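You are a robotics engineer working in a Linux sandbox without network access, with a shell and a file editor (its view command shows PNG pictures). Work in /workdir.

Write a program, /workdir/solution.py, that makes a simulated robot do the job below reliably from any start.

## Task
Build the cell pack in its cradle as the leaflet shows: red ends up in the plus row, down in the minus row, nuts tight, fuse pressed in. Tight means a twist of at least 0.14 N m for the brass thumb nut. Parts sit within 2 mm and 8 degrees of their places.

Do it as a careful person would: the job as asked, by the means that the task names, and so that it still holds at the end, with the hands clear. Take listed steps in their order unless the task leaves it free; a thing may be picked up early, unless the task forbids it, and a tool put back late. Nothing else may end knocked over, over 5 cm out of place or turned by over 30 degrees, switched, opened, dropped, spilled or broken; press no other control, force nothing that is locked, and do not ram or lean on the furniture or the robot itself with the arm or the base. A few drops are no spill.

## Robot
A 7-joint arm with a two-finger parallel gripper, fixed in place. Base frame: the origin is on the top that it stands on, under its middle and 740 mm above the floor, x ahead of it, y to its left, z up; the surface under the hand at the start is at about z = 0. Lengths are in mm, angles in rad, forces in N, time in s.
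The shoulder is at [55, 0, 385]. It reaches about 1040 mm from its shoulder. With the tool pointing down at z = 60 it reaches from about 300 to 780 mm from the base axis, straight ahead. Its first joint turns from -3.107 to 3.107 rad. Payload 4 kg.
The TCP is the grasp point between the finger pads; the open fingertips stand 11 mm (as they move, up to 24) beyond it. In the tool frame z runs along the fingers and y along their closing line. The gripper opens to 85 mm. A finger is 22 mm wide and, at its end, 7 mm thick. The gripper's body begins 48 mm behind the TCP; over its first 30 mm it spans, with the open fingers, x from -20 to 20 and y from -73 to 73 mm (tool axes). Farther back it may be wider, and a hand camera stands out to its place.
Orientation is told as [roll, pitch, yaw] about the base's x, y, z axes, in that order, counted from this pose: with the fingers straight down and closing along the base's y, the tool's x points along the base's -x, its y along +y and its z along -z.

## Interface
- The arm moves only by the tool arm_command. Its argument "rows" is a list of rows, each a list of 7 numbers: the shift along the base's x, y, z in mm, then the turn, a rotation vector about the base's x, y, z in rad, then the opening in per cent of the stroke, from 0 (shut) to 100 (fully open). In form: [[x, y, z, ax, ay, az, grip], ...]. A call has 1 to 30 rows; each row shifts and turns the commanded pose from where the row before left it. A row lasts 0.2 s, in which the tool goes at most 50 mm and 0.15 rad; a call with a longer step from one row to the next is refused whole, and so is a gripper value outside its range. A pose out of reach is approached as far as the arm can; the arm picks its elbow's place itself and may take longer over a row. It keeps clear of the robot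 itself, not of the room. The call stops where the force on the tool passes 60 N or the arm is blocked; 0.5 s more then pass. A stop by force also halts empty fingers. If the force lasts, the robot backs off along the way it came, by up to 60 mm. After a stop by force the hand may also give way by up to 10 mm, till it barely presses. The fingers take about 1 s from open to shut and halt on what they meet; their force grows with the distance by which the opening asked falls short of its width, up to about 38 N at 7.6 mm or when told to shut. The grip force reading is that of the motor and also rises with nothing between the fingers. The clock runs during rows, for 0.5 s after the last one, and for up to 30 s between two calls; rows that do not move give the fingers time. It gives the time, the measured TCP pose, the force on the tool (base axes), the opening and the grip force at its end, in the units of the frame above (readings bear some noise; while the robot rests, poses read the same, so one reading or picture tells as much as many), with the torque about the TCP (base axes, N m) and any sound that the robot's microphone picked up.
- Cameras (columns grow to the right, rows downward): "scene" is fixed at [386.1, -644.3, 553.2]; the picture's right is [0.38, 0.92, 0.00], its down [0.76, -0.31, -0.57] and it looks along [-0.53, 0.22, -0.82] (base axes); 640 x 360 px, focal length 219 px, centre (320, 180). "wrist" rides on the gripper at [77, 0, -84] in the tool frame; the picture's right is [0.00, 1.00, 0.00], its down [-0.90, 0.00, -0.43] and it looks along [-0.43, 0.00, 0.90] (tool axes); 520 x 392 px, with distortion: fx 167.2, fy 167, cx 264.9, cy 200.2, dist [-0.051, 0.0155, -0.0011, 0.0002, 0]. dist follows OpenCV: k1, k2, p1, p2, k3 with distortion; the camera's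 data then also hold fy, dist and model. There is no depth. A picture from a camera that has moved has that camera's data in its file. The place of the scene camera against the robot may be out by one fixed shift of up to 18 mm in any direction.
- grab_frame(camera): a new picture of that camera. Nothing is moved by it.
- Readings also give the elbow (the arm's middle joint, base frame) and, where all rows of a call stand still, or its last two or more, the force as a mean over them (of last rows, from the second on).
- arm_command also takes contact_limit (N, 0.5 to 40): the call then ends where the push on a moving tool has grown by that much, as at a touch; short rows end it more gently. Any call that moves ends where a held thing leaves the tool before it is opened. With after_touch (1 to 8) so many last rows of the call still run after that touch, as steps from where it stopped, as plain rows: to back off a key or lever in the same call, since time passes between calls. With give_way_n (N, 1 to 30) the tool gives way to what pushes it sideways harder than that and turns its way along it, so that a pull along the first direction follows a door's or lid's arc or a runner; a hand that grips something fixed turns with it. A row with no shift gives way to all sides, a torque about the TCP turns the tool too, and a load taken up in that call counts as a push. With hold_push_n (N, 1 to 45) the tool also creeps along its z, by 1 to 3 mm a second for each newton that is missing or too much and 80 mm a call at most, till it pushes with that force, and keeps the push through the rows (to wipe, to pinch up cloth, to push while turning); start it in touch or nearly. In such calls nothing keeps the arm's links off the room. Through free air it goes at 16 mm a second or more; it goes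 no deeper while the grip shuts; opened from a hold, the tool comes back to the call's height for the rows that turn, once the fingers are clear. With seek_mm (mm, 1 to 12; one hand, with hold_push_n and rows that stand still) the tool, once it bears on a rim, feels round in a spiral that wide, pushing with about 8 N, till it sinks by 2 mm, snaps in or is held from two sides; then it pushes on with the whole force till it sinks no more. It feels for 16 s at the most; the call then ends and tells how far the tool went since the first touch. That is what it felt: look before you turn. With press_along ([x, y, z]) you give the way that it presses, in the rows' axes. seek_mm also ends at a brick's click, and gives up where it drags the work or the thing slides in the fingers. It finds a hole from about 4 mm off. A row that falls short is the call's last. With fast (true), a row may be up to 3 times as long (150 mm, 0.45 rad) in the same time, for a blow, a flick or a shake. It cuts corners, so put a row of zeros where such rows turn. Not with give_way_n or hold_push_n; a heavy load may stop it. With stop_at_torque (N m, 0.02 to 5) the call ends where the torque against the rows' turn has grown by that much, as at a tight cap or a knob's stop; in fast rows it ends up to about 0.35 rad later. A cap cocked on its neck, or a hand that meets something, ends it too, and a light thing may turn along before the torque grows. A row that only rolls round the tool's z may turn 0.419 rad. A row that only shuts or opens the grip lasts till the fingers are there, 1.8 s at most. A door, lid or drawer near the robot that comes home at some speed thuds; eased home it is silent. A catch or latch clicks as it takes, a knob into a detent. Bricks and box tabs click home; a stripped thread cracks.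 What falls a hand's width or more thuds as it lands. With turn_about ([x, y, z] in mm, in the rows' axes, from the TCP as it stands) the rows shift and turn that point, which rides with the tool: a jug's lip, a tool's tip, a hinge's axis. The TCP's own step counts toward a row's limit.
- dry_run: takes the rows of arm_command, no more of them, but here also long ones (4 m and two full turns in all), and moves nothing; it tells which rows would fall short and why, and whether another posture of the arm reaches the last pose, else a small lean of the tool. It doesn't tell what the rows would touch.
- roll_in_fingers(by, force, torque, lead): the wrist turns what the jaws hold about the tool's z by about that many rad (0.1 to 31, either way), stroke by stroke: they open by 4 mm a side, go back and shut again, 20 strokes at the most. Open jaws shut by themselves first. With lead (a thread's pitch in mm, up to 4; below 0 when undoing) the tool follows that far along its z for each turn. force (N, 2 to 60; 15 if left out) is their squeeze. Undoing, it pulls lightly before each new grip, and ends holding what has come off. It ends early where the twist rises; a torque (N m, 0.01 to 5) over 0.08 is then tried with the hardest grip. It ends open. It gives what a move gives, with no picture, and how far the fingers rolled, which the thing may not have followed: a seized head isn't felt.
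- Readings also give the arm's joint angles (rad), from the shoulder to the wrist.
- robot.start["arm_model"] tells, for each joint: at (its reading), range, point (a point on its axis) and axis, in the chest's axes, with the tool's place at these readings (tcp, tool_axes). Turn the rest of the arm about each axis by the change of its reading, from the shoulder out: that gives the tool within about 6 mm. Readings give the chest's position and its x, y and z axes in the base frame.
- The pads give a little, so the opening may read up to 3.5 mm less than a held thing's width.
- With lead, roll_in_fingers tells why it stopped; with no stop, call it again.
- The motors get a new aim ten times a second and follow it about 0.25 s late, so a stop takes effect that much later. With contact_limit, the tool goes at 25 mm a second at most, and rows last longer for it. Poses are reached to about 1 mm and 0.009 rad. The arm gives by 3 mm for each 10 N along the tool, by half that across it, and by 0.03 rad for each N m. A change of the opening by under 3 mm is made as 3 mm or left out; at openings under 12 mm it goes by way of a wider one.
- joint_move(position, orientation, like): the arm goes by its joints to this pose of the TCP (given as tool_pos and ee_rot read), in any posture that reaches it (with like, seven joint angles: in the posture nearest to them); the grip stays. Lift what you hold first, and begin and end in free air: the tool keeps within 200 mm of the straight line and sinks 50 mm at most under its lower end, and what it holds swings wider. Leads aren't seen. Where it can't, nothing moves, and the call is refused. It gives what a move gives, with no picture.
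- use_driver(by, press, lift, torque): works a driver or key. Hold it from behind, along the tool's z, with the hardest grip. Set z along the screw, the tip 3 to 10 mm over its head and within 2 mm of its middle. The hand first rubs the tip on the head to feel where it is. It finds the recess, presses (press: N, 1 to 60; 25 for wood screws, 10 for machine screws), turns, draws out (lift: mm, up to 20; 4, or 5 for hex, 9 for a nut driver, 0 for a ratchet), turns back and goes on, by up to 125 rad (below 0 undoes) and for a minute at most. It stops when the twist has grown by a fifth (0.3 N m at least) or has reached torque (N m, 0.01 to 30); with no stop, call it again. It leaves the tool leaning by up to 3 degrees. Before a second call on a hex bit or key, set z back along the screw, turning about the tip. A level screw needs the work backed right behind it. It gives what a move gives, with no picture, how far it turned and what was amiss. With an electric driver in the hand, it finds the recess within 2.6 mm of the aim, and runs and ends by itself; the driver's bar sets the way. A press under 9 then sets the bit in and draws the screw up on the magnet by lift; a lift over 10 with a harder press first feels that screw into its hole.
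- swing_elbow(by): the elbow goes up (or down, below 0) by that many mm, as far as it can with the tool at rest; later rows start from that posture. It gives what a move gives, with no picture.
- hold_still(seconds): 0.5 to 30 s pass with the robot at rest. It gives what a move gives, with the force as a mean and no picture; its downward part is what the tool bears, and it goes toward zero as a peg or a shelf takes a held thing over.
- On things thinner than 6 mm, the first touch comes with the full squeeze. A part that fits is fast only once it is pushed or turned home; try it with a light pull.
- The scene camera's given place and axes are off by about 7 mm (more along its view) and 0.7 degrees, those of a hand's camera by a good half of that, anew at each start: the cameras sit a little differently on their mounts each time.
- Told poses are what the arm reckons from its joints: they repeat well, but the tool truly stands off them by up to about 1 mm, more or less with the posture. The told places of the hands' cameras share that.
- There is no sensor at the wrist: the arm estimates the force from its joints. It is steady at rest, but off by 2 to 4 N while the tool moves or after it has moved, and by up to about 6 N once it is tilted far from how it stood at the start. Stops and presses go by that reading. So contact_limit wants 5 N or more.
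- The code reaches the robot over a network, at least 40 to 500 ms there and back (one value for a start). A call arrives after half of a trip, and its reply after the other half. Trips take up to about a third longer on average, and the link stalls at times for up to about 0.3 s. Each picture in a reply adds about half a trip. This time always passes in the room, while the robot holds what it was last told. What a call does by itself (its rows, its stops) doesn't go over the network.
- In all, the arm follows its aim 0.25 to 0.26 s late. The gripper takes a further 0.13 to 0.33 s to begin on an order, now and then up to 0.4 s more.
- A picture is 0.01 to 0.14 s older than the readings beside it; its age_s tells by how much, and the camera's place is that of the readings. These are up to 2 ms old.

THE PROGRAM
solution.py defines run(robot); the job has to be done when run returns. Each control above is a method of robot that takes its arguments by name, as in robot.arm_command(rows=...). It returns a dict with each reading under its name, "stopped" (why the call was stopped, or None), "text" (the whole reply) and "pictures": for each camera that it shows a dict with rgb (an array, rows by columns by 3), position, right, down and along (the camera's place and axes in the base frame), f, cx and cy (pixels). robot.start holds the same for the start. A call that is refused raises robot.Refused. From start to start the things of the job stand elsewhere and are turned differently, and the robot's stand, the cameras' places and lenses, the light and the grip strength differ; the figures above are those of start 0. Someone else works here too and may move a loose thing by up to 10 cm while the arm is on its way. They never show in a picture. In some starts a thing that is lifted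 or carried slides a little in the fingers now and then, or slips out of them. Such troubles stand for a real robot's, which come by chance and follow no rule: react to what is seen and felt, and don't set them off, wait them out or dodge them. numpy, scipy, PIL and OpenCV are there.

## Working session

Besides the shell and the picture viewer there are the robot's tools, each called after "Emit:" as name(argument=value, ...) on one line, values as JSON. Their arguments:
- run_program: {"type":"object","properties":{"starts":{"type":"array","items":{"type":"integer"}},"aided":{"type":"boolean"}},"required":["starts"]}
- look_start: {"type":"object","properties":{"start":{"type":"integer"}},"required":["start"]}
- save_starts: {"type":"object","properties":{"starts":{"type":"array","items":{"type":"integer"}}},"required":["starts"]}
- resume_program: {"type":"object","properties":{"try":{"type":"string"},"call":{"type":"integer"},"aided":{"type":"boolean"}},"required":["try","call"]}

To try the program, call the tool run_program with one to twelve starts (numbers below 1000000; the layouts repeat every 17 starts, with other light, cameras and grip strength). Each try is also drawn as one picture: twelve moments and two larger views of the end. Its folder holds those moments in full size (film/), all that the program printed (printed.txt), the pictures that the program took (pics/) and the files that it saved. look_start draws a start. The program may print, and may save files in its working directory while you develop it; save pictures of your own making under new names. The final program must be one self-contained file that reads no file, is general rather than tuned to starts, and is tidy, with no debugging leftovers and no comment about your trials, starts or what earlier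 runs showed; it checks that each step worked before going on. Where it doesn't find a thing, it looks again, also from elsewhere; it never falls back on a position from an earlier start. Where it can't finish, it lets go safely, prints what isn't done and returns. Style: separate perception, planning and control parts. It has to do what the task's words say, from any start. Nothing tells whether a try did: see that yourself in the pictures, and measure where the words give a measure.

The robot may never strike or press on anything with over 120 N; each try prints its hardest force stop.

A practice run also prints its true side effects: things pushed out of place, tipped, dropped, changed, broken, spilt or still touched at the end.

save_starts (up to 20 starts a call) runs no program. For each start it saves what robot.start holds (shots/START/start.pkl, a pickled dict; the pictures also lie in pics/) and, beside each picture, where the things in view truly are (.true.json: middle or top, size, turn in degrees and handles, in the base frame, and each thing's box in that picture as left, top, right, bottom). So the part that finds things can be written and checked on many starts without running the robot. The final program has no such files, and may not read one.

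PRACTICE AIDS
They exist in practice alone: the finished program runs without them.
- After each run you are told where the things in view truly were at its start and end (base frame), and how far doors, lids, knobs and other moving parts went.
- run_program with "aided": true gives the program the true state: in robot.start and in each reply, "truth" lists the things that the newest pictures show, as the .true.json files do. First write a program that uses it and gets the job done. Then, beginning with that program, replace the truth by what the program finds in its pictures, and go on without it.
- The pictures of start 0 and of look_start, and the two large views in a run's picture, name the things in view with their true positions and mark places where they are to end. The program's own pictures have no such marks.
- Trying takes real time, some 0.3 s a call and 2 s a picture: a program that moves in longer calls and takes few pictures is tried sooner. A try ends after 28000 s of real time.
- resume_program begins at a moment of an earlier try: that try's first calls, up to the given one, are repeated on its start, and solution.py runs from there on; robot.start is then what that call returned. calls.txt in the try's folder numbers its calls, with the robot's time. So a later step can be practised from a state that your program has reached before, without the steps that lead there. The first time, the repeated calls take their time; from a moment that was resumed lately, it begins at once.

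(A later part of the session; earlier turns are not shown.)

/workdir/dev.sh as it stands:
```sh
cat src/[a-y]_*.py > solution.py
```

```bash
cd /workdir && cat src/f_control.py
```

```text
# =============================================================================
# Control
# =============================================================================

class Trouble(Exception):
    """A step didn't work out as planned."""


class Mishap(Trouble):
    """Trouble for which the plan is not to blame."""


class Arm:
    """The robot's controls, in terms of poses.

    The arm stops up to a millimetre off its commanded pose, now one way and now
    another. So moves start from `aim`, a running mean of where it stands.
    """
    STROKE = 85.0

    def __init__(self, robot):
        self.robot, self.camera = robot, Camera()
        self.opening = self.STROKE
        self.obstacles = ROBOT_BASE
        self.held = None        # the part in the fingers, with its pose in the tool frame
        self.held_gap = 0.0
        self.take(robot.start)

    def take(self, reply, commanded=None):
        self.reply, self.stopped = reply, reply["stopped"]
        self.pose = shift(reply["tool_pos"]) @ turn(Rotation.from_euler("xyz", reply["ee_rot"]).as_rotvec()) @ DOWN
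        self.gap, self.joints = reply["finger_gap"], reply["joint angles"]
        if commanded is None or self.stopped or norm((commanded - self.pose)[:3, 3]) > 4:
            self.aim, self.readings = self.pose, 1
        else:
            self.readings = min(self.readings + 1, 4)
            self.aim = line(commanded, self.pose)(1 / self.readings)

    def call(self, control, commanded=None, **arguments):
        try:
            self.take(control(**arguments), commanded)
        except self.robot.Refused as refusal:
            raise Trouble(f"a move was refused ({refusal})") from refusal
        if self.held and (self.gap < self.held_gap - 3.5 or "left the tool" in (self.stopped or "")):
            kind, self.held = self.held.kind, None
            raise Mishap(f"the {kind} slipped out of the fingers")

    @property
    def height(self):
        return self.pose[2, 3]

    @property
    def skin(self):
        """Points on the hand and on what it holds, in the tool frame."""
        skins = [hand_skin(round(gap)) for gap in (self.gap, max(self.gap, self.opening))]
        return np.vstack(skins + ([self.held.skin] if self.held else []))

    def look(self):
        picture = self.robot.grab_frame(camera="wrist")["pictures"]["wrist"]
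        return View(picture, self.camera, self.pose, self.gap)

    def follow(self, poses, still=0, **options):
        """Go through poses and then stand still for some rows. False if the arm was stopped."""
        poses = [line(a, b)(n / count) for a, b in itertools.pairwise([self.aim, *poses])
                 for count in [math.floor(stride(a, b, 49.0, 0.147)) + 1] for n in range(1, count + 1)]
        poses += [poses[-1] if poses else self.aim] * still
        grip = 100 * self.opening / self.STROKE
        yields = "hold_push_n" in options
        for first in range(0, len(poses), 30):
            batch = poses[first:first + 30]
            rows = [np.r_[(b - a)[:3, 3], rotation_between(a, b), grip].round(5).tolist()
                    for a, b in itertools.pairwise([self.aim, *batch])]
            self.call(self.robot.arm_command, None if yields else batch[-1], rows=rows, **options)
            if self.stopped:
                return False
        return True

    def go(self, goal, mm=15.0, **options):
        return self.follow(through([self.aim, goal], mm), **options)

    def lower(self, height, mm, force):
        """Go straight down to a height of the TCP. False if the tool met something first."""
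        return self.go(shift((height - self.aim[2, 3]) * Z) @ self.aim, mm, contact_limit=force)

    def press(self, force, rows, **options):
        self.follow([], still=rows, hold_push_n=force, press_along=[0, 0, -1], **options)

    def rise(self, level=CRUISE):
        corners = [self.aim, *way_out(self.aim, self.gap)]
        self.follow(through([*corners, raised(corners[-1], self.skin, level)], 20.0))

    def travel(self, goal):
        """Go up, across and down to a pose."""
        corners = [self.aim, *way_out(self.aim, self.gap)]
        poses = through(corners, 8.0) + route(corners[-1], self.joints, goal, self.skin, self.obstacles)
        if not self.follow(poses, still=1):
            raise Trouble(f"the arm was stopped on its way ({self.stopped})")
        if norm((goal - self.pose)[:3, 3]) > 5:
            raise Trouble("a pose is out of reach")

    def set_opening(self, opening):
        self.opening = min(opening, self.STROKE)
        self.follow([], still=2)

    def grasp(self, part, hold):
        """Shut the fingers on a part; they bring it to their middle."""
        self.set_opening(0)
        if not max(hold.width - hold.slack, 1) < self.gap < hold.width + 2:
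            raise Trouble(f"the fingers didn't get the {part.kind}")
        pose = inv(self.pose) @ part.pose
        self.held = Part(part.kind, shift(-carry(pose, part.shape.middle)[1] * Y) @ pose)
        self.held_gap = self.gap

    def release(self):
        self.held = None
        self.set_opening(self.gap + RELEASE + 1)
        self.rise()


class Scout:
    """Takes the hand camera about to find things and to check them."""
    # Viewpoints over the bench: x, y, z and the heading in which the camera looks.
    FIRST_ROUND = ([(x, 30, 190, -PI / 2) for x in (-230, -70, 90, 250)]
                   + [(x, 20, 190, PI / 2) for x in (250, 90, -70, -230)])
    SECOND_ROUND = ([(x, 110, 190, 0.0) for x in (-300, -110, 80, 270)]
                    + [(x, -140, 190, PI) for x in (360, 170, -20, -210)])

    def __init__(self, arm):
        self.arm, self.bench = arm, None

    def view_from(self, tool):
        self.arm.opening = Arm.STROKE
        self.arm.travel(viewpoint(tool, self.arm.skin, self.arm.obstacles))
        return self.arm.look()

    def views_from(self, points):
        return [self.view_from(self.bench.pose @ looking_down(point[:3], point[3])) for point in points]

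    def views_round(self, point):
        """Pictures of a point from three sides, as near as is safe."""
        twists = sorted((-1.7, 0.0, 1.7), reverse=self.arm.joints[6] > 0)
        return [self.view_from(looking_down(point * (1, 1, 0), heading(point - SHOULDER) + PI + twist)) for twist in twists]

    def find_bench(self):
        """Find the cradle, fit the camera to its marks and list the parts."""
        ahead = 0.6 * heading(wrist_offset(self.arm.pose))
        for azimuth in (ahead, 0.7, -1.1, 0.0, 1.5, -1.9):
            view = self.view_from(turn(Z, azimuth) @ looking_down((440, 0, 330), PI))
            balance_colours(self.arm.camera, [view])
            found = locate_cradle(view)
            found = found and locate_cradle(self.view_from(found[0] @ looking_down((0, 0, 200), -PI / 2)))
            views = found and self.calibration_views(found[0])
            if views:
                self.list_parts(views)
                return self.bench
        raise Trouble("the cradle is nowhere to be seen")

    def calibration_views(self, pose):
        """Views of a bench that lies about at a pose; None unless the camera could be fitted to them."""
        camera, self.bench = self.arm.camera, Bench(pose)
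        self.arm.obstacles = self.bench.fixtures()
        views = self.views_from([(55, 0, 135, -PI / 2), (-55, 0, 135, -PI / 2), *self.FIRST_ROUND,
                                 (-55, 0, 135, PI / 2), (55, 0, 135, PI / 2)])
        balance_colours(camera, views, self.bench)
        centred = centre_mount(camera, views[0], views[-2])
        self.bench.pose = pose if centred is None else centred
        if calibrate(camera, views, self.bench) > 0.6:
            return views
        camera.mount_error = np.eye(4)
        return None

    def list_parts(self, views, expected=(), thorough=False):
        """Note where the loose parts lie, with more views if some are missing or doubtful."""
        bench = self.bench
        wanted = Counter(place.kind for place in bench.open_places(PLACES))
        bench.loose = [] if thorough else find_parts(views, bench, wanted, expected)
        if sum(part.score > 0.55 for part in bench.loose) < wanted.total():
            bench.loose = find_parts(views + self.views_from(self.SECOND_ROUND), bench, wanted, expected)

    def survey(self, places, thorough):
        """List the parts anew; some may be in the given places."""
        expected = [Part(place.kind, shift(height * Z) @ place.targets(self.bench)[0])
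                    for place in places for height in (0, min(place.entry / 2, 6))]
        self.list_parts(self.views_from(self.FIRST_ROUND), expected, thorough)

    def inspect(self, part):
        """Measure a part closely, unless it is a round one that stands upright."""
        if part.kind in ROUND_KINDS and is_upright(part.pose, 0.02):
            return
        views = self.views_round(part.middle)
        seen = measure(views, part, self.bench)
        note("inspect", part=part, seen=seen, views=views)
        if seen.score < 0.4:
            raise Trouble(f"the {part.kind} isn't where it was")
        part.pose = levelled(seen, self.bench).pose

    def shows_in_place(self, part, place):
        """Does a part that was just let go sit in its place? If one picture leaves doubt, three more decide."""
        def shown_by(views, spread):
            seen = measure(views, part, self.bench, spread)
            note("after", part=part, seen=seen, views=views)
            return seen.score > 0.45 and place.holds(seen, self.bench)
        return (shown_by([self.arm.look()], (1, 1, 0.5, 0.01, 0.01, 0.02))
                or shown_by(self.views_round(part.middle), (2, 2, 2, 0.03, 0.03, 0.03)))


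class Fitter:
    """What the hand does with a part."""
    NUT_TORQUE = 0.3        # N m; the least that counts as tight is 0.14

    def __init__(self, arm, bench):
        self.arm, self.bench = arm, bench
        self.origin = None      # the pose from which the held part was taken

    def carry_out(self, transfer):
        """Take a part, bring it to its place and let go of it."""
        place, threaded = transfer.place, transfer.place.threads(transfer.part, self.bench)
        self.pick(transfer.part, transfer.grip)
        if place.name is None:
            self.set_down(transfer.target)
            return
        way = {"nut": self.start_nut, "fuse": self.press_fuse}.get(place.kind, self.insert)
        if not threaded and not any(way(self.line_up(transfer.target, place.entry), place.entry) for _ in range(3)):
            raise Trouble(f"the {place.name} doesn't go in")
        if place.kind == "nut":
            self.tighten(place)
        self.arm.release()

    def pick(self, part, grip):
        arm = self.arm
        arm.opening = grip.opening
        arm.travel(grip.way[-1])
        view = arm.look()
        seen = measure([view], part, self.bench, (3, 3, 0.1, 0.002, 0.002, 0.05))
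        note("hover", part=part, seen=seen, views=[view])
        if seen.score < 0.35 or norm(seen.middle - part.middle) > 4:
            raise Mishap(f"the {part.kind} isn't where it was")
        if part.kind in ROUND_KINDS and is_upright(part.pose):
            seen.pose = shift(seen.middle - part.middle) @ part.pose
        tool, *corners = (seen.pose @ inv(part.pose) @ pose for pose in grip.way[:-1])
        arm.follow(through([arm.aim, *corners[::-1]], 10.0) + through([corners[0], tool], 4.0), contact_limit=9)
        if norm((tool - arm.pose)[:3, 3]) > (2 if arm.stopped else 4):
            raise Trouble(f"the fingers didn't get down to the {part.kind}")
        arm.grasp(seen, grip.hold)
        note("shut", arm=arm, goal=tool)
        self.bench.loose.remove(part)
        self.origin = seen.pose

    def line_up(self, target, entry):
        """Bring the held part just over what it goes into. Returns the height of the TCP at its seat."""
        arm = self.arm
        arm.travel(raised(target @ inv(arm.held.pose), arm.skin, ROD_TOP + 8))
        view = arm.look()
        before = arm.held  # dev
        arm.held = measure_held(view, arm.held, self.bench)
        offset = seat_shift(view, self.bench, target[:3, 3], Part(arm.held.kind, view.tool @ arm.held.pose))
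        tool = shift(offset) @ target @ inv(arm.held.pose)
        note("hand", view=view, before=before, held=arm.held, offset=offset, tool=tool)
        arm.go(shift((entry + 8) * Z) @ tool)
        arm.go(shift((entry + 3) * Z) @ tool, 3.0, contact_limit=12)
        return tool[2, 3]

    def insert(self, seat, entry):
        """Lower the held part, feeling round where it bears on a rim. True if it came to its seat."""
        arm = self.arm
        if arm.lower(seat + max(entry - 12, -3), 1.5, 12) and arm.height > seat + 1.5:
            arm.lower(seat - 3, 3.0, 12)
        note("touch", arm=arm)
        seated = arm.height < seat + 1.5
        for feeling in ({"give_way_n": 3}, {"seek_mm": 2.5}, {"give_way_n": 3}):
            if not seated:
                arm.press(12, 5, **feeling)
                note(f"press {feeling}", arm=arm)
                if arm.height > seat + 1.5:
                    arm.lower(seat - 3, 3.0, 8)
                    note("down", arm=arm)
                seated = arm.height < seat + min(entry / 2, 4)
        return seated

    def start_nut(self, seat, entry):
        """Set the held nut on its rod. True if the rod went into its bore."""
        arm = self.arm
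        arm.lower(seat, 1.0, 6)
        note("touch", arm=arm)
        if arm.height > seat + entry - 2.5:
            arm.press(8, 3, seek_mm=2.5)
            note("seek", arm=arm)
        return arm.height < seat + entry - 2.5

    def tighten(self, place):
        """Turn the held nut down its rod till it is tight."""
        arm = self.arm
        centre, seat = carry(arm.pose, arm.held.middle), carry(place.targets(self.bench)[0], arm.held.shape.middle)
        grip, lowest = np.array([*centre[:2], arm.height]), arm.height - (centre - seat)[2] - 1
        arm.held = None
        for _ in range(8):
            arm.call(arm.robot.roll_in_fingers, by=8, force=15, torque=self.NUT_TORQUE, lead=NUT_PITCH)
            arm.opening = arm.gap
            note("roll", arm=arm)
            if twist_reached(arm.stopped, self.NUT_TORQUE) > 0.2:
                return
            if arm.stopped:
                break
            grip[2] = max(grip[2] - NUT_PITCH * arm.reply["fingers rolled"] / (2 * PI), lowest)
            arm.go(looking_down(grip, heading(-arm.pose[:3, 0])))
        raise Trouble(f"the {place.name} didn't come tight ({arm.stopped})")

    def press_fuse(self, seat, entry):
        """Find the slot with a light push, then press the held fuse home. True if it snapped in."""
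        arm = self.arm
        arm.lower(seat, 1.0, 7)
        note("touch", arm=arm)
        arm.press(6, 6)
        note("press6", arm=arm)
        rim = arm.height
        arm.press(15, 8)
        note("press15", arm=arm)
        if arm.height > rim - 0.7:
            arm.press(15, 3, seek_mm=2.5)
            note("seek", arm=arm)
        for force in (28, 40):
            if arm.height < rim - 0.7 and "snap" not in arm.reply.get("heard", ""):
                arm.press(force, 10)
                note(f"press{force}", arm=arm)
        return "snap" in arm.reply.get("heard", "")

    def set_down(self, target):
        """Lower the held part to a pose, or till it meets something, and let go."""
        seat = self.line_up(target, 6)
        for _ in range(2):
            if self.arm.height > seat + 1:
                self.arm.lower(seat - 3, 1.5, 7)
                note("set down", arm=self.arm)
        self.arm.release()

    def let_go(self):
        """Free the hand safely: a held part goes back to where it was, or else straight down."""
        try:
            if self.arm.held:
                self.set_down(self.origin)
        except Trouble:
            if self.arm.held:
                self.arm.lower(0, 4.0, 8)
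        finally:
            self.arm.release()


def twist_reached(reason, asked):
    """The twist in N m that the reason for the end of a roll tells of."""
    told = re.search(r"at about ([\d.]+) N m", reason or "")
    return float(told[1]) if told else asked * ("torque asked for" in (reason or ""))
```

```bash
cd /workdir && cat src/g_job.py src/y_dev.py; cat res.py ed.py
```

```text
# =============================================================================
# The job
# =============================================================================

class Job:
    TROUBLES_PER_STEP = 8

    def __init__(self, arm, scout, bench):
        self.scout, self.bench = scout, bench
        self.planner, self.fitter = Planner(bench), Fitter(arm, bench)

    def do_step(self, step):
        """Fill the places of one step of the leaflet."""
        troubles = 0
        for _ in range(3 * len(step) + 2 * self.TROUBLES_PER_STEP):
            if not self.bench.open_places(step):
                return
            note("checkpoint", job=self, name=self.bench.open_places(step)[0].name)
            try:
                self.move(self.choose(self.bench.open_places(step)), step)
            except Trouble as trouble:
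                note("trouble", trouble=trouble, arm=self.scout.arm)
                troubles += 1
                if troubles > self.TROUBLES_PER_STEP:
                    raise
                print(f"Looking again: {trouble}.")
                self.fitter.let_go()
                self.take_stock(step, thorough=troubles % 3 == 0)
        raise Trouble(f"no way was found to bring the {step[0].kind} to its place")

    def choose(self, places):
        """The next transfer: straight to a place if that can be done, else to a stopover."""
        groups = parts_for(places, self.bench)
        for place, part in itertools.product(places, self.bench.loose):
            if place.threads(part, self.bench):
                places, groups = [place], [[part]]
        for parts in groups:
            for part in parts:
                self.scout.inspect(part)
            transfer = self.planner.next_transfer(parts, places)
            if transfer:
                return transfer
        raise Trouble(f"no {places[0].kind} is seen where the fingers can get at it")

    def move(self, transfer, step):
        """Carry a transfer out and check what came of it."""
        bench, place, part = self.bench, transfer.place, Part(transfer.part.kind, transfer.target)
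        note("plan", transfer=transfer)
        try:
            self.fitter.carry_out(transfer)
        except Trouble as trouble:
            if not isinstance(trouble, Mishap):
                self.planner.failed.append(transfer.grip.tool)
            raise
        if place.name is None:
            bench.loose.append(part if transfer.outcome is None else Part(part.kind, transfer.outcome))
        elif self.scout.shows_in_place(part, place):
            bench.built[place.name] = part
        else:
            self.take_stock(step, thorough=False)
            strays = sum(other.kind == part.kind for other in bench.loose)
            if place.name not in bench.built and strays < sum(other.kind == part.kind for other in bench.open_places(PLACES)):
                print(f"The {place.name} was felt to go in and lies nowhere else, but it doesn't show clearly.")
                bench.built[place.name] = part

    def take_stock(self, step, thorough):
        """See where the parts are now; one that sits in its place counts as built in, but for a nut."""
        bench = self.bench
        self.scout.survey(bench.open_places(step), thorough)
        for place in bench.open_places(step):
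            for part in bench.loose:
                if place.holds(part, bench) and part.kind != "nut":
                    bench.loose.remove(part)
                    bench.built[place.name] = part
                    break


def run(robot):
    arm = Arm(robot)
    scout, job = Scout(arm), None
    try:
        job = Job(arm, scout, scout.find_bench())
        for step in STEPS:
            job.do_step(step)
        print("The cell pack is built.")
    except Trouble as trouble:
        missing = job.bench.open_places(PLACES) if job else PLACES
        print(f"Stopped: {trouble}. Not done: {', '.join(place.name for place in missing)}.")
    with contextlib.suppress(Trouble):
        if arm.held:
            job.fitter.let_go()
        arm.set_opening(arm.gap + RELEASE)
        arm.rise(200)
# ---- dev only ----
import pickle, base64
_N = [0]; _CALLS = [0]; _STATE = None; _STOP = None
def _f(v, d=1): return '[' + ' '.join(f'{x:.{d}f}' for x in np.ravel(v)) + ']'
def _log(*a):
    with open('log.txt', 'a') as f: print(*a, file=f)
def _overlay(tag, v, items, solids=(), out=360):
    sh, pose = items[0]
    u = v.project(carry(pose, sh.middle)); r = max(np.abs(v.project(carry(pose, sh.skin)) - u).max() + 10, 30)
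    k = out / (2 * r); M = np.array([[k, 0, out / 2 - k * u[0]], [0, k, out / 2 - k * u[1]]])
    im = cv2.warpAffine(np.clip(v.image(), 0, 255).astype(np.uint8)[:, :, ::-1].copy(), M, (out, out), flags=cv2.INTER_CUBIC)
    for sh, pose in items:
        e = visible_edges(v, sh, pose, solids)
        if len(e[0]):
            mt = match_edges(v, e, pose, 1.5)
            for p, h in zip(v.project(mt.points), mt.hits()):
                cv2.circle(im, tuple(np.round((k * (p - u) + out / 2) * 4).astype(int)), 4, (0, 255, 0) if h else (255, 0, 255), -1, cv2.LINE_AA, 2)
    cv2.imwrite(f'ov{v.number:04d}_{tag}.png', im)
def _delta(A, B, about, axes=np.eye(3)):
    return _f((carry(B, about) - carry(A, about)) @ axes, 1) + _f(rotation_between(A, B) @ axes * 1000, 0)
_SKIP = ('mean force', 'stopped', 'text', 'clock', 'tool_pos', 'ee_rot', 'contact_force', 'wrist_torque', 'finger_gap', 'grip_force', 'joint angles', 'elbow', 'chest position', 'chest axes', 'truth', 'pictures', "joints allow a turn about the tool's z of")
def _say(a):
    r = a.reply
    return ' '.join(map(str, [(a.stopped or '').replace('the force on the tool changed by as much as was asked', 'CONTACT|').split('|')[0][:200].replace('stopped in ', ''), 'F' + _f(r['contact_force']), 'Tz', r['wrist_torque'][2], 'gap', a.gap, 't', r['clock'], '#%d' % _CALLS[0],
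            {k: v for k, v in r.items() if k not in _SKIP and not k.startswith('stopped')} or '']))
_GOAL = [np.eye(4)]; _TRUTH = [None]
def _truth(v, p):
    T = [t for t in v.truth or [] if p.kind.split()[-1] in t['name'].split()[-1]]
    if T:
        t = min(T, key=lambda t: norm(t['centre'] - p.middle)); d = t['centre'] - p.middle
        _log('   true - believed', _f(d), 'in tool', _f(d @ v.tool[:3, :3]), 'tilt', t['tilt'], 'vs %.0f' % np.degrees(angle_between(p.pose[:3, 2], Z)))
def note(tag, **k):
    g = k.get
    if tag == 'checkpoint':
        j = g('job'); a = j.scout.arm
        st = dict(pose=j.bench.pose, loose=[(p.kind, p.pose, p.score) for p in j.bench.loose], built={n: (p.kind, p.pose) for n, p in j.bench.built.items()}, mount=a.camera.mount_error, gains=a.camera.gains, opening=a.opening, call=_CALLS[0], name=g('name'), failed=j.planner.failed)
        with open('states.pkl', 'ab') as f: pickle.dump(st, f)
        if _STOP and g('name').startswith(_STOP): raise SystemExit
    elif tag == 'plan':
        t = g('transfer')
        _log('\nPLAN', t.place.name or 'STAGE ' + t.part.kind, _f(t.part.middle), 'cost %.2f' % t.cost, 'tilt %.2f %.2f' % (angle_between(t.grip.tool[:3, 2], -Z), angle_between(t.release[:3, 2], -Z)),
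             'twist %.2f %.2f' % (easiest_posture(t.grip.tool)[5], easiest_posture(t.release)[5]), '#%d' % _CALLS[0])
    elif tag in ('hover', 'after', 'inspect'):
        p, s = g('part'), g('seen')
        _log(tag + ('3' if tag == 'after' and len(g('views')) > 1 else ''), 'score %.2f' % s.score, _delta(p.pose, s.pose, p.shape.middle))
        if tag != 'after': _truth(g('views')[-1], s)
        for v in g('views'): _overlay(tag, v, [(s.shape, s.pose)])
    elif tag == 'hand':
        v = g('view'); h = g('held'); _GOAL[0] = g('tool')
        _log(tag, 'share %.2f' % h.score, _delta(g('before').pose, h.pose, h.shape.middle), 'seat', _f(g('offset')[:2]), '#%d' % _CALLS[0])
        _truth(v, Part(h.kind, v.tool @ g('before').pose))
        _overlay(tag, v, [(h.shape, v.tool @ h.pose)])
    elif tag == 'trouble':
        _log('TROUBLE', g('trouble'), _f(g('arm').pose[:3, 3]), _say(g('arm')))
    elif tag == 'candidates':
        with open('cands.pkl', 'ab') as f: pickle.dump((_CALLS[0], [(p.kind, p.pose, p.score) for p in g('parts')]), f)
    elif g('arm') is not None:
        _log(tag, _delta(g('goal') if g('goal') is not None else _GOAL[0], g('arm').pose, 0 * Z), _say(g('arm')))
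    else:
        _log(tag, k)
class _Counting:
    def __init__(self, robot): self._r = robot
    def __getattr__(self, n):
        x = getattr(self._r, n)
        if n in ('start', 'Refused'): return x
        def call(**k):
            r = x(**k); _CALLS[0] += 1; _TRUTH[0] = r.get('truth')
            if n != 'grab_frame':
                with open('replies.txt', 'a') as f: print(_CALLS[0], n, {a: (b if a != 'rows' else len(b)) for a, b in k.items()}, {a: b for a, b in r.items() if a not in ('text', 'truth', 'pictures', 'chest axes', 'chest position')}, file=f)
                for key in r:
                    if 'sound' in key or 'heard' in key: _log('  SOUND', r[key], '#%d' % _CALLS[0])
            return r
        return call
_look = Arm.look
def _lk(self):
    v = _look(self); v.number = _CALLS[0]; v.truth = _TRUTH[0]
    with open('views.pkl', 'ab') as f: pickle.dump((v.number, v.told, v.tool, v.gap, v.truth), f)
    return v
Arm.look = _lk
_lp = Scout.list_parts
def _lparts(self, *a):
    _lp(self, *a)
    _log('LIST #%d t' % _CALLS[0], self.arm.reply['clock'], ' '.join('%s%s%d' % (p.kind[:2], _f(p.middle, 0), p.score * 100) for p in self.bench.loose))
Scout.list_parts = _lparts
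_run = run
def run(robot):
    robot = _Counting(robot)
    if _STATE:
        st = pickle.loads(base64.b64decode(_STATE)); _CALLS[0] = st['call']
        def restore(self):
            self.bench = Bench(st['pose'], [Part(*p) for p in st['loose']], {n: Part(*p) for n, p in st['built'].items()})
            self.arm.camera.mount_error, self.arm.camera.gains, self.arm.opening = st['mount'], st['gains'], st['opening']
            self.arm.obstacles = self.bench.fixtures()
            return self.bench
        Scout.find_bench = restore
        if 'tool_pos' not in robot.start:
            robot._r.start.update(robot._r.hold_still(seconds=0.5)); _CALLS[0] += 1
    try: _run(robot)
    except SystemExit: pass
# usage: res.py RUN NAME [STOP] [extra.py]: builds solution.py that resumes at the checkpoint
import sys,pickle,base64,glob
f=open(glob.glob(f'runs/{sys.argv[1]}*')[0]+'/states.pkl','rb'); S=[]
try:
    while 1: S.append(pickle.load(f))
except EOFError: pass
c=[s for s in S if s['name']==sys.argv[2] or str(s['call'])==sys.argv[2]]
if not c: print([(s['name'],s['call']) for s in S]); sys.exit()
s=c[0]; src=''.join(open(g).read() for g in sorted(glob.glob('src/[a-y]_*.py')))
src+=f"\n_STATE={base64.b64encode(pickle.dumps(s))!r}\n"
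if len(sys.argv)>3 and sys.argv[3]!='-': src+=f"_STOP={sys.argv[3]!r}\n"
if len(sys.argv)>4: src+=open(sys.argv[4]).read()
open('solution.py','w').write(src); print('call',s['call'])
def sub(f,a,b):
    import glob
    f=glob.glob(f'src/{f}_*.py')[0] if len(f)==1 else f
    s=open(f).read(); assert s.count(a)==1,(f,a[:60],s.count(a)); open(f,'w').write(s.replace(a,b))
def between(f,a,z,b):
    "replace from a up to (not including) z"
    import glob
    f=glob.glob(f'src/{f}_*.py')[0] if len(f)==1 else f
    s=open(f).read(); assert s.count(a)==1,(f,a[:60],s.count(a)); i=s.index(a); j=s.index(z,i+1) if z else len(s); open(f,'w').write(s[:i]+b+s[j:])
```

```bash
cd /workdir && sh dev.sh && python -c "import solution"
```

```text
(no output)
```

Emit:
run_program(starts=[0,3,15], aided=true)

```text
start 0: the program ran to its end; ended at 1287 s after 662 calls; force stops 0; side effects: none; picture: runs/019_start0/film.png
truly, at the start (base frame, mm): pack cell middle [121.0, -239.0, 33.0], turned -112.0 degrees; pack cell middle [251.0, -244.0, 43.0], turned -90.0 degrees; pack cell middle [209.0, -286.0, 43.0], turned -90.0 degrees; pack cell middle [337.0, -148.0, 43.0], turned 77.0 degrees; pack cell middle [209.0, -574.0, 43.0], turned -90.0 degrees; pack cell middle [232.0, -707.0, 43.0], turned -151.0 degrees; pack cell middle [193.0, -328.0, 43.0], turned -166.0 degrees; pack cell middle [251.0, -616.0, 43.0], turned -90.0 degrees; spacer sleeve middle [185.0, -437.0, 32.0], turned -105.0 degrees; bus bar middle [330.0, -240.0, 25.0], turned -85.0 degrees; spacer sleeve middle [228.0, -764.0, 32.0], turned 96.0 degrees; bus bar middle [408.0, -256.0, 23.0], turned 149.0 degrees; cell grid middle [338.0, -381.0, 21.0], turned -76.0 degrees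; protection board middle [385.0, -605.0, 23.0], turned -95.0 degrees; brass thumb nut middle [340.0, -489.0, 15.0], turned 63.0 degrees; brass thumb nut middle [451.0, -458.0, 15.0], turned 97.0 degrees
truly, at the end (base frame, mm): pack cell middle [270.0, -418.0, 49.0], turned -34.0 degrees; pack cell middle [270.0, -465.0, 49.0], turned -118.0 degrees; pack cell middle [271.0, -396.0, 49.0], turned -103.0 degrees; pack cell middle [270.0, -442.0, 49.0], turned -112.0 degrees; bus bar middle [240.0, -430.0, 89.0], turned -90.0 degrees; spacer sleeve middle [254.0, -487.0, 50.0], turned -66.0 degrees; bus bar middle [270.0, -431.0, 89.0], turned 90.0 degrees; cell grid middle [255.0, -430.0, 78.0], turned -90.0 degrees; protection board middle [255.0, -430.0, 90.0], turned -90.0 degrees; brass thumb nut middle [340.0, -489.0, 15.0], turned 63.0 degrees; brass thumb nut middle [451.0, -458.0, 15.0], turned 97.0 degrees; blade fuse middle [178.0, -738.0, 13.0], turned -84.0 degrees; cell pack leaflet middle [572.0, -430.0, 133.0], turned -90.0 degrees; cell pack work board middle [305.0, -430.0, 13.0], turned -90.0 degrees; cell holder middle [255.0, -430.0, 53.0], turned -90.0 degrees
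Looking again: the cell slipped out of the fingers.
Looking again: the fingers didn't get down to the cell.
Looking again: the fingers didn't get down to the cell.
Looking again: the fingers didn't get down to the cell.
Looking again: the fingers didn't get down to the cell.
Looking again: the fingers didn't get down to the grid.
Looking again: the nut isn't where it was.
Looking again: the nut isn't where it was.
Looking again: the nut isn't where it was.
Looking again: the nut isn't where it was.
Looking again: the nut isn't where it was.
Looking again: the nut isn't where it was.
Looking again: the nut isn't where it was.
Looking again: the nut isn't where it was.
Stopped: the nut isn't where it was. Not done: nut 1, nut 2, fuse.

start 3: the program ran to its end; ended at 1333 s after 680 calls; force stops 0; side effects: none; picture: runs/019_start3/film.png
truly, at the start (base frame, mm): pack cell middle [235.0, 161.0, 43.0], turned -120.0 degrees; pack cell middle [144.0, 251.0, 43.0], turned 0.0 degrees; pack cell middle [186.0, 209.0, 43.0], turned 0.0 degrees; pack cell middle [60.0, 286.0, 43.0], turned 69.0 degrees; pack cell middle [474.0, 209.0, 43.0], turned 0.0 degrees; pack cell middle [750.0, 209.0, 9.0], turned 94.0 degrees; pack cell middle [304.0, 197.0, 43.0], turned 74.0 degrees; pack cell middle [516.0, 251.0, 43.0], turned 0.0 degrees; spacer sleeve middle [85.0, 220.0, 32.0], turned 0.0 degrees; bus bar middle [155.0, 300.0, 18.0], turned 25.0 degrees; spacer sleeve middle [618.0, 187.0, 32.0], turned -67.0 degrees; bus bar middle [170.0, 444.0, 18.0], turned -167.0 degrees; cell grid middle [324.0, 388.0, 23.0], turned -20.0 degrees; protection board middle [505.0, 385.0, 23.0], turned -5.0 degrees; brass thumb nut middle [354.0,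 440.0, 15.0], turned 118.0 degrees; brass thumb nut middle [483.0, 309.0, 15.0], turned -131.0 degrees
truly, at the end (base frame, mm): pack cell middle [319.0, 271.0, 49.0], turned -74.0 degrees; pack cell middle [365.0, 271.0, 49.0], turned 125.0 degrees; pack cell middle [296.0, 271.0, 49.0], turned -28.0 degrees; pack cell middle [342.0, 271.0, 49.0], turned -33.0 degrees; spacer sleeve middle [389.0, 256.0, 50.0], turned 23.0 degrees; bus bar middle [331.0, 241.0, 89.0], turned 0.0 degrees; bus bar middle [331.0, 271.0, 89.0], turned -180.0 degrees; cell grid middle [330.0, 255.0, 78.0], turned 0.0 degrees; protection board middle [331.0, 256.0, 90.0], turned 0.0 degrees; brass thumb nut middle [354.0, 440.0, 15.0], turned 118.0 degrees; brass thumb nut middle [483.0, 309.0, 15.0], turned -131.0 degrees; blade fuse middle [565.0, 286.0, 13.0], turned -34.0 degrees; cell holder middle [330.0, 255.0, 53.0], turned 0.0 degrees; cell pack work board middle [330.0, 305.0, 13.0], turned 0.0 degrees; cell pack leaflet middle [299.0, 578.0, 133.0], turned -1.0 degrees; blue staff t-shirt middle [802.0, 473.0, 44.0], its own corners (two of the hem, then the upper outer ends) [[708.0, 465.0, 3.0], [812.0, 492.0, 2.0], [721.0, 344.0, 12.0], [733.0, 532.0, 1.0]], the middle of its top edge [912.0, 441.0, 4.0], 12% lying open
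Looking again: the fingers didn't get the sleeve.
Looking again: the minus bar isn't where it was.
Looking again: the minus bar isn't where it was.
Looking again: the minus bar isn't where it was.
Looking again: the minus bar isn't where it was.
Looking again: the minus bar isn't where it was.
Looking again: the nut isn't where it was.
Looking again: the nut isn't where it was.
Looking again: the nut isn't where it was.
Looking again: the nut isn't where it was.
Looking again: the nut isn't where it was.
Looking again: the nut isn't where it was.
Looking again: the nut isn't where it was.
Looking again: the nut isn't where it was.
Stopped: the nut isn't where it was. Not done: nut 1, nut 2, fuse.

start 15: the program ran to its end; ended at 1683 s after 566 calls; force stops 0; side effects: none; picture: runs/019_start15/film.png
truly, at the start (base frame, mm): pack cell middle [324.0, 104.0, 9.0], turned -173.0 degrees; pack cell middle [194.0, 251.0, 43.0], turned 0.0 degrees; pack cell middle [236.0, 209.0, 43.0], turned 0.0 degrees; pack cell middle [90.0, 325.0, 43.0], turned -168.0 degrees; pack cell middle [524.0, 209.0, 43.0], turned 0.0 degrees; pack cell middle [677.0, 169.0, 43.0], turned -149.0 degrees; pack cell middle [434.0, 157.0, 43.0], turned 35.0 degrees; pack cell middle [566.0, 251.0, 43.0], turned 0.0 degrees; spacer sleeve middle [191.0, 136.0, 22.0], turned 110.0 degrees; bus bar middle [211.0, 313.0, 16.0], turned -170.0 degrees; spacer sleeve middle [647.0, 211.0, 32.0], turned 45.0 degrees; bus bar middle [190.0, 385.0, 25.0], turned -4.0 degrees; cell grid middle [349.0, 394.0, 20.0], turned -46.0 degrees; protection board middle [555.0, 385.0, 23.0], turned -5.0 degrees; brass thumb nut middle [508.0, 309.0, 15.0], turned 171.0 degrees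; brass thumb nut middle [595.0, 315.0, 15.0], turned 0.0 degrees
truly, at the end (base frame, mm): bus bar middle [381.0, 241.0, 89.0], turned 0.0 degrees; bus bar middle [381.0, 270.0, 89.0], turned 0.0 degrees; cell grid middle [381.0, 256.0, 78.0], turned 180.0 degrees; protection board middle [381.0, 256.0, 90.0], turned 0.0 degrees; brass thumb nut middle [323.0, 256.0, 92.0], turned 102.0 degrees; brass thumb nut middle [439.0, 255.0, 92.0], turned -65.0 degrees; blade fuse middle [381.0, 256.0, 98.0], turned -179.0 degrees; cell holder middle [381.0, 255.0, 53.0], turned 0.0 degrees; cell pack work board middle [380.0, 305.0, 13.0], turned 0.0 degrees; cell pack leaflet middle [380.0, 572.0, 133.0], turned 0.0 degrees; yellow small plug middle [-1.0, 206.0, 9.0], turned -180.0 degrees
Looking again: the fingers didn't get down to the cell.
Looking again: the plus bar slipped out of the fingers.
Looking again: the plus bar slipped out of the fingers.
Looking again: the board slipped out of the fingers.
Looking again: a pose is out of reach.
The cell pack is built.
```

```bash
cd /workdir; cut -c1-230 runs/019_start0/log.txt | grep -v "^$" | head -150
```

```text
LIST #28 t 34.8 nu[339 -490 15]92 bo[384 -606 23]90 gr[338 -382 21]90 ce[209 -574 43]88 ce[251 -616 43]88 fu[170 -739 13]86 ce[232 -707 43]86 ce[250 -244 43]85 ce[209 -286 43]82 sl[185 -438 32]82 ce[193 -328 43]80 ce[337 -148 43]7
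PLAN plus cell 3 [336.5 -147.7 42.5] cost 0.05 tilt 0.00 0.00 twist 0.07 -0.39 #28
hover score 0.81 [0.1 -0.4 -0.0][-1 1 -0]
   true - believed [0.3 0.1 0.5] in tool [0.3 -0.2 -0.5] tilt 0 vs 0
shut [-0.2 0.9 -0.5][-3 -1 -3]  F[0.0 0.2 2.2] Tz -0.11 gap 17.8 t 57.1 #32 
hand share 0.65 [0.4 0.1 0.0][-0 0 0] seat [0.5 -0.0] #34
   true - believed [-0.3 -0.7 0.3] in tool [0.7 0.3 -0.3] tilt 0 vs 0
touch [0.1 0.1 9.2][-0 -2 0] row 10: CONTACT F[-0.2 0.0 1.0] Tz 0.01 gap 17.8 t 67.1 #37 
press {'give_way_n': 3} [0.4 -0.4 -0.3][-0 -2 2]  F[-0.2 1.4 10.0] Tz 0.06 gap 17.8 t 68.6 #38 
after score 0.82 [0.7 -0.2 0.1][1 2 0]
PLAN plus cell 1 [192.7 -328.5 42.5] cost 0.14 tilt 0.00 0.00 twist -0.13 -0.43 #41
hover score 0.76 [0.3 0.1 0.0][-0 -0 -0]
   true - believed [0.0 0.4 0.5] in tool [-0.4 -0.1 -0.5] tilt 0 vs 0
shut [0.2 -0.0 -2.8][2 -1 -1]  F[0.8 -0.5 0.8] Tz 0.01 gap 18.5 t 80.0 #45 
hand share 0.63 [0.1 -0.0 -0.0][2 1 0] seat [0.5 -0.5] #47
   true - believed [0.0 0.5 0.2] in tool [-0.5 -0.0 -0.2] tilt 0 vs 1
touch [-0.5 0.2 0.2][-3 -2 -1]  F[-0.2 -0.4 2.7] Tz 0.06 gap 18.5 t 88.7 #50 
after score 0.82 [-0.3 -0.6 0.1][1 -0 -0]
PLAN plus cell 4 [231.7 -707.4 42.5] cost 0.84 tilt 0.14 0.14 twist -0.10 -0.55 #53
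hover score 0.87 [0.4 0.4 0.0][0 0 0]
   true - believed [-0.0 -0.0 0.5] in tool [0.1 0.0 -0.5] tilt 0 vs 0
shut [-0.3 -0.5 -0.6][3 4 0]  F[-0.5 1.2 1.4] Tz 0.11 gap 18.5 t 100.2 #57 
hand share 0.57 [0.4 -0.0 0.0][1 1 0] seat [0.5 -0.2] #59
   true - believed [0.7 -0.2 0.4] in tool [0.2 -0.7 -0.4] tilt 1 vs 0
touch [0.2 -0.4 0.0][1 4 1]  F[0.1 0.8 1.8] Tz -0.07 gap 18.5 t 109.9 #62 
after score 0.86 [0.4 -0.7 0.1][2 3 0]
PLAN plus cell 2 [120.7 -239.6 32.5] cost 1.36 tilt 0.14 0.14 twist 0.00 -0.31 #65
hover score 0.73 [0.2 0.2 0.0][-0 0 0]
   true - believed [0.1 0.4 0.5] in tool [-0.4 -0.2 -0.4] tilt 0 vs 0
shut [-0.6 -0.2 -0.6][1 0 2]  F[0.5 -0.2 1.0] Tz 0.05 gap 18.5 t 121.8 #69 
hand share 0.57 [-0.3 -0.2 -0.0][1 1 -0] seat [0.9 -0.2] #71
   true - believed [0.2 0.6 0.6] in tool [-0.7 -0.2 -0.5] tilt 1 vs 0
touch [-0.3 -0.3 0.4][-1 -1 -1]  F[-0.7 -0.5 0.0] Tz 0.02 gap 18.5 t 131.4 #74 
after score 0.29 [0.4 -0.2 0.2][2 2 0]
after3 score 0.79 [0.7 -0.5 0.1][-1 -5 0]
PLAN minus cell 1 [250.3 -244.0 42.5] cost 0.94 tilt 0.00 0.00 twist 0.04 -0.49 #83
hover score 0.91 [0.3 0.5 -0.0][0 -0 0]
   true - believed [0.4 -0.4 0.5] in tool [0.6 -0.0 -0.5] tilt 180 vs 180
shut [0.2 -0.1 -0.2][-1 2 2]  F[-0.9 0.4 0.4] Tz 0.01 gap 18.5 t 162.9 #87 
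TROUBLE the cell slipped out of the fingers [250.2 -243.3 173.0] row 5: the held thing left the tool; the commanded pose is now the measured one F[-0.3 -0.2 -0.7] Tz -0.08 gap 0.0 t 164.4 #88 
LIST #105 t 185.5 fu[170 -738 13]90 bo[384 -606 23]89 ce[251 -616 43]88 ce[209 -574 43]87 gr[338 -382 21]87 ce[209 -286 43]83 sl[228 -765 32]80 ce[224 -254 34]79 nu[451 -459 15]77 sl[185 -438 32]76 nu[340 -490 15]72 pl[330 -241 24
inspect score 0.85 [-0.6 -0.7 0.9][2 -4 30]
   true - believed [1.4 0.8 0.5] in tool [1.6 0.3 -0.5] tilt 90 vs 87
PLAN minus cell 2 [223.6 -254.8 34.5] cost 13.02 tilt 0.87 0.75 twist 0.32 -0.21 #111
hover score 0.62 [-1.1 -0.0 -0.0][0 -0 -12]
   true - believed [2.5 0.9 0.5] in tool [-2.1 0.5 1.7] tilt 90 vs 87
TROUBLE the fingers didn't get down to the cell [191.9 -258.0 91.2] row 7: CONTACT F[-2.1 0.1 3.3] Tz 0.0 gap 24.8 t 214.2 #115 
LIST #133 t 240.4 bo[384 -606 23]89 ce[209 -574 43]88 gr[338 -382 21]87 fu[171 -739 13]87 ce[251 -616 43]87 ce[209 -286 43]83 ce[224 -254 34]81 nu[450 -459 15]80 sl[228 -764 32]78 sl[185 -438 32]77 nu[339 -490 15]71 mi[407 -257 22
inspect score 0.86 [-0.3 -0.4 0.4][5 -53 11]
   true - believed [1.4 0.7 0.4] in tool [1.5 0.4 -0.4] tilt 90 vs 87
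PLAN minus cell 2 [223.6 -254.7 34.6] cost 14.69 tilt 0.87 0.75 twist 0.33 -0.21 #139
hover score 0.60 [-1.4 -0.2 -0.0][0 -0 -8]
   true - believed [2.8 0.9 0.4] in tool [-2.2 0.5 2.0] tilt 90 vs 87
TROUBLE the fingers didn't get down to the cell [191.9 -258.4 91.5] row 7: CONTACT F[-1.0 -0.1 3.0] Tz 0.0 gap 25.2 t 269.3 #143 
LIST #178 t 323.2 bo[384 -606 23]90 gr[337 -382 21]90 ce[251 -616 45]89 ce[209 -574 43]89 ce[209 -286 43]88 fu[171 -738 13]87 nu[450 -459 15]84 ce[224 -255 34]83 nu[339 -490 15]82 sl[185 -438 32]81 sl[228 -764 32]79 pl[329 -241 25
inspect score 0.86 [-0.5 -0.2 -0.2][1 -22 3]
   true - believed [1.4 0.7 0.8] in tool [1.5 0.4 -0.8] tilt 90 vs 86
PLAN minus cell 2 [223.6 -254.7 34.2] cost 17.04 tilt 0.87 0.76 twist 0.33 -0.23 #184
hover score 0.58 [-1.1 0.0 -0.0][0 -0 -8]
   true - believed [2.5 0.7 0.8] in tool [-2.3 0.3 1.4] tilt 90 vs 86
TROUBLE the fingers didn't get down to the cell [191.4 -258.0 91.1] row 7: CONTACT F[-0.9 -0.1 3.4] Tz -0.02 gap 25.2 t 357.5 #188 
LIST #206 t 383.7 bo[384 -606 23]89 ce[209 -574 43]88 ce[251 -616 43]88 gr[338 -382 21]88 fu[171 -738 13]86 ce[209 -286 43]85 ce[224 -254 34]82 nu[450 -459 15]81 sl[185 -438 32]76 sl[228 -765 32]74 nu[339 -490 15]71 pl[329 -241 24
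inspect score 0.84 [-0.5 -0.4 0.4][-3 -59 17]
   true - believed [1.4 0.8 0.6] in tool [1.6 0.3 -0.6] tilt 90 vs 87
PLAN minus cell 2 [223.6 -254.8 34.4] cost 18.97 tilt 0.87 0.76 twist 0.32 -0.22 #212
hover score 0.60 [-2.2 -0.0 -0.0][0 -0 -10]
   true - believed [3.7 0.8 0.6] in tool [-2.8 0.4 2.5] tilt 90 vs 87
TROUBLE the fingers didn't get down to the cell [191.5 -258.4 91.7] row 7: CONTACT F[-1.8 0.8 3.6] Tz -0.26 gap 25.5 t 413.6 #216 
LIST #234 t 439.5 bo[384 -606 23]89 ce[209 -574 43]89 ce[251 -616 43]88 fu[170 -739 13]86 gr[337 -382 21]86 ce[209 -285 43]81 nu[450 -459 15]77 sl[228 -765 32]77 sl[185 -438 32]76 nu[339 -490 15]72 pl[329 -241 24]67 mi[407 -257 22
inspect score 0.86 [-1.5 -4.4 3.7][-22 102 197]
   true - believed [1.3 0.7 0.6] in tool [1.5 0.3 -0.6] tilt 90 vs 87
PLAN STAGE cell [223.7 -254.7 34.4] cost 3.58 tilt 0.00 0.06 twist 1.06 -1.53 #240
hover score 0.90 [0.5 1.0 -0.0][0 -0 -8]
   true - believed [0.8 -0.3 0.6] in tool [0.8 0.4 -0.6] tilt 90 vs 87
shut [0.3 0.0 0.1][2 0 2]  F[0.2 -0.6 0.9] Tz -0.06 gap 17.8 t 495.3 #244 
hand share 0.84 [0.2 -0.0 1.0][-0 -40 -7] seat [0.0 -0.0] #246
   true - believed [-0.3 -0.3 0.5] in tool [0.4 0.0 -0.5] tilt 94 vs 90
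set down [0.3 -0.3 -1.0][1 -2 -6]  F[-0.4 0.4 3.5] Tz -0.13 gap 17.8 t 507.2 #249 
inspect score 0.85 [0.2 -0.5 0.6][69 93 -7]
   true - believed [0.6 0.5 -0.6] in tool [0.7 0.5 0.6] tilt 90 vs 89
PLAN minus cell 2 [425.4 -131.5 19.0] cost 8.26 tilt 0.87 0.70 twist 0.33 -0.16 #257
hover score 0.84 [-1.1 -1.0 -0.0][0 -0 1]
   true - believed [1.7 1.6 0.1] in tool [1.4 0.1 -1.8] tilt 90 vs 90
shut [0.3 -0.4 0.4][3 5 -4]  F[-0.1 0.4 -1.7] Tz 0.09 gap 17.8 t 532.9 #261 
hand share 0.88 [0.4 0.3 0.3][-0 -0 0] seat [0.9 -0.8] #264
   true - believed [-0.3 0.4 0.8] in tool [0.2 0.3 -0.9] tilt 180 vs 180
touch [0.0 -0.5 3.0][7 6 5] row 12: CONTACT F[-0.4 0.3 0.4] Tz -0.02 gap 17.8 t 549.2 #267 
press {'give_way_n': 3} [0.2 -1.3 1.7][17 7 3]  F[-1.1 0.0 9.5] Tz -0.16 gap 17.8 t 550.8 #268 
down [0.2 -1.5 1.6][17 4 5] row 3: CONTACT F[-0.6 1.9 1.7] Tz -0.08 gap 17.8 t 552.2 #269 
after score 0.00 [0.5 0.0 0.1][-0 1 -0]
after3 score 0.83 [0.6 0.4 1.0][5 -4 0]
PLAN minus cell 4 [208.7 -285.5 42.5] cost 0.95 tilt 0.00 0.00 twist 0.02 -0.42 #278
hover score 0.92 [0.0 -0.6 0.0][-0 0 0]
   true - believed [0.3 0.1 0.5] in tool [0.1 -0.3 -0.5] tilt 180 vs 180
shut [0.0 0.4 -0.5][-3 -4 -1]  F[-1.0 0.0 0.8] Tz 0.1 gap 18.5 t 584.7 #282 
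hand share 0.50 [-0.2 0.4 2.3][-1 -10 -0] seat [0.9 -0.2] #284
   true - believed [0.0 0.5 -0.0] in tool [-0.5 -0.0 -0.0] tilt 180 vs 180
touch [-0.4 0.5 6.8][2 -0 -3] row 12: CONTACT F[-0.3 -0.1 -0.3] Tz -0.04 gap 18.5 t 594.2 #287 
press {'give_way_n': 3} [0.0 -0.1 -2.6][3 2 -4]  F[-2.2 3.3 12.2] Tz -0.26 gap 18.5 t 595.9 #288 
after score 0.86 [1.2 -0.3 -0.2][-1 -6 0]
PLAN minus cell 1 [208.7 -573.9 42.5] cost 1.00 tilt 0.00 0.00 twist -0.02 -0.49 #291
hover score 0.89 [-0.1 -0.2 -0.0][-0 0 0]
   true - believed [0.4 0.1 0.5] in tool [-0.0 -0.4 -0.5] tilt 180 vs 180
shut [0.1 -0.0 0.1][-1 -0 0]  F[-0.2 -0.3 0.3] Tz -0.17 gap 17.8 t 610.2 #295 
hand share 0.51 [-0.3 0.1 2.3][-1 -18 -0] seat [0.8 -0.2] #297
   true - believed [-0.1 -0.2 -0.6] in tool [0.2 0.1 0.6] tilt 180 vs 180
touch [0.2 -0.0 7.2][1 3 1] row 11: CONTACT F[-0.1 0.2 -0.7] Tz -0.17 gap 17.8 t 619.6 #300 
press {'give_way_n': 3} [0.5 -0.6 -2.6][5 1 2]  F[-1.8 2.7 13.8] Tz -0.1 gap 17.8 t 621.1 #301 
after score 0.46 [1.2 -0.5 -0.1][-1 -3 -0]
PLAN minus cell 3 [250.7 -616.3 42.5] cost 1.08 tilt 0.00 0.00 twist 0.08 -0.44 #304
hover score 0.88 [-0.0 0.7 -0.0][0 -0 0]
   true - believed [0.3 -0.4 0.5] in tool [0.5 -0.1 -0.5] tilt 180 vs 180
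shut [0.3 -0.1 -0.2][1 -3 2]  F[-0.7 -0.5 1.7] Tz -0.06 gap 18.5 t 633.7 #308 
hand share 0.52 [0.1 0.2 2.3][0 3 0] seat [0.5 -0.2] #310
   true - believed [0.4 -0.7 -0.1] in tool [0.7 -0.4 0.1] tilt 180 vs 180
touch [0.7 0.1 7.1][1 3 -1] row 12: CONTACT F[-0.3 -0.3 -0.2] Tz 0.05 gap 18.5 t 643.2 #313 
press {'give_way_n': 3} [0.7 -0.2 -2.4][1 5 -1]  F[-2.3 2.8 13.0] Tz -0.03 gap 18.5 t 644.8 #314 
after score 0.42 [1.3 -0.5 -0.1][-0 -5 -0]
after3 score 0.84 [1.0 -0.3 0.2][-0 -9 -0]
PLAN sleeve 1 [184.6 -437.7 32.0] cost 1.07 tilt 0.00 0.00 twist 0.55 -0.48 #323
hover score 0.67 [0.2 0.2 -0.0][-0 0 0]
   true - believed [0.2 0.5 0.0] in tool [-0.2 -0.5 -0.0] tilt 0 vs 0
shut [-0.4 -0.3 0.1][1 4 -2]  F[0.2 -0.2 -1.1] Tz -0.14 gap 11.9 t 673.9 #327 
hand share 0.92 [-0.4 0.2 -0.0][-1 1 0] seat [0.4 -0.4] #329
   true - believed [0.0 0.4 0.6] in tool [-0.4 0.0 -0.6] tilt 0 vs 0
touch [-0.2 -0.7 57.3][-2 -1 1] row 4: CONTACT F[1.1 0.0 -0.5] Tz -0.03 gap 11.9 t 683.9 #333 
press {'give_way_n': 3} [-0.6 -0.2 36.2][-2 -3 1]  F[1.1 -0.4 0.2] Tz 0.08 gap 11.9 t 685.5 #334 
down [-0.4 0.3 -0.5][-2 -1 1] row 15: CONTACT F[-0.9 0.9 0.7] Tz 0.12 gap 11.9 t 689.2 #335 
after score 0.29 [-0.5 0.2 -0.0][1 5 0]
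after3 score 0.73 [-0.5 0.5 -0.0][5 2 0]
PLAN sleeve 2 [227.7 -764.5 32.0] cost 3.68 tilt 0.44 0.44 twist 2.04 -0.26 #344
hover score 0.80 [-0.3 -0.2 -0.0][-0 -0 -0]
   true - believed [0.7 0.7 0.0] in tool [0.8 0.3 -0.4] tilt 0 vs 0
shut [0.2 0.1 -0.4][-2 3 2]  F[-0.6 0.3 -0.2] Tz 0.05 gap 12.9 t 716.3 #348 
hand share 0.78 [0.6 0.2 -0.2][-0 1 -0] seat [0.6 -0.6] #350
   true - believed [0.4 -1.4 0.0] in tool [1.2 -0.4 -0.6] tilt 0 vs 0
touch [0.5 -1.2 66.7][-1 2 3] row 10: CONTACT F[-1.2 -0.8 2.2] Tz 0.0 gap 12.9 t 727.6 #353 
press {'give_way_n': 3} [0.3 -1.5 66.5][-1 -2 3]  F[-1.2 -0.9 11.6] Tz -0.01 gap 12.9 t 729.2 #354 
down [0.8 -1.9 65.5][-5 -1 0] row 4: CONTACT F[-1.2 -1.6 0.5] Tz -0.06 gap 12.2 t 730.6 #355 
press {'seek_mm': 2.5} [-1.9 3.1 -0.8][-15 -9 7] row 5: it sank and bears again, or is held from two sides; the commanded pose is now the measured one F[0.8 -1.3 1.2] Tz -0.05 gap 11.9 t 746.6 #356 {'the tool went since the first 
after score 0.85 [-1.0 0.9 0.4][-2 3 0]
inspect score 0.87 [0.2 0.3 0.2][-1 -2 2]
   true - believed [0.3 0.8 0.2] in tool [0.8 -0.4 -0.2] tilt 10 vs 10
PLAN grid [337.7 -381.8 20.7] cost 6.32 tilt 0.47 0.44 twist -0.42 0.17 #365
hover score 0.81 [0.1 -0.5 0.0][0 0 -2]
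   true - believed [0.1 1.3 0.3] in tool [-1.1 -0.5 -0.7] tilt 10 vs 10
TROUBLE the fingers didn't get down to the grid [324.5 -341.3 42.2] row 17: CONTACT F[-0.2 0.3 0.8] Tz 0.0 gap 70.0 t 773.4 #368 
LIST #386 t 798.5 bo[384 -606 23]88 fu[171 -738 13]87 gr[338 -382 21]87 nu[450 -459 15]76 nu[340 -490 15]75 mi[408 -257 22]66 pl[329 -241 24]64
inspect score 0.92 [0.1 0.4 0.3][-2 -4 0]
   true - believed [0.3 0.8 0.1] in tool [0.8 -0.4 -0.1] tilt 10 vs 10
```

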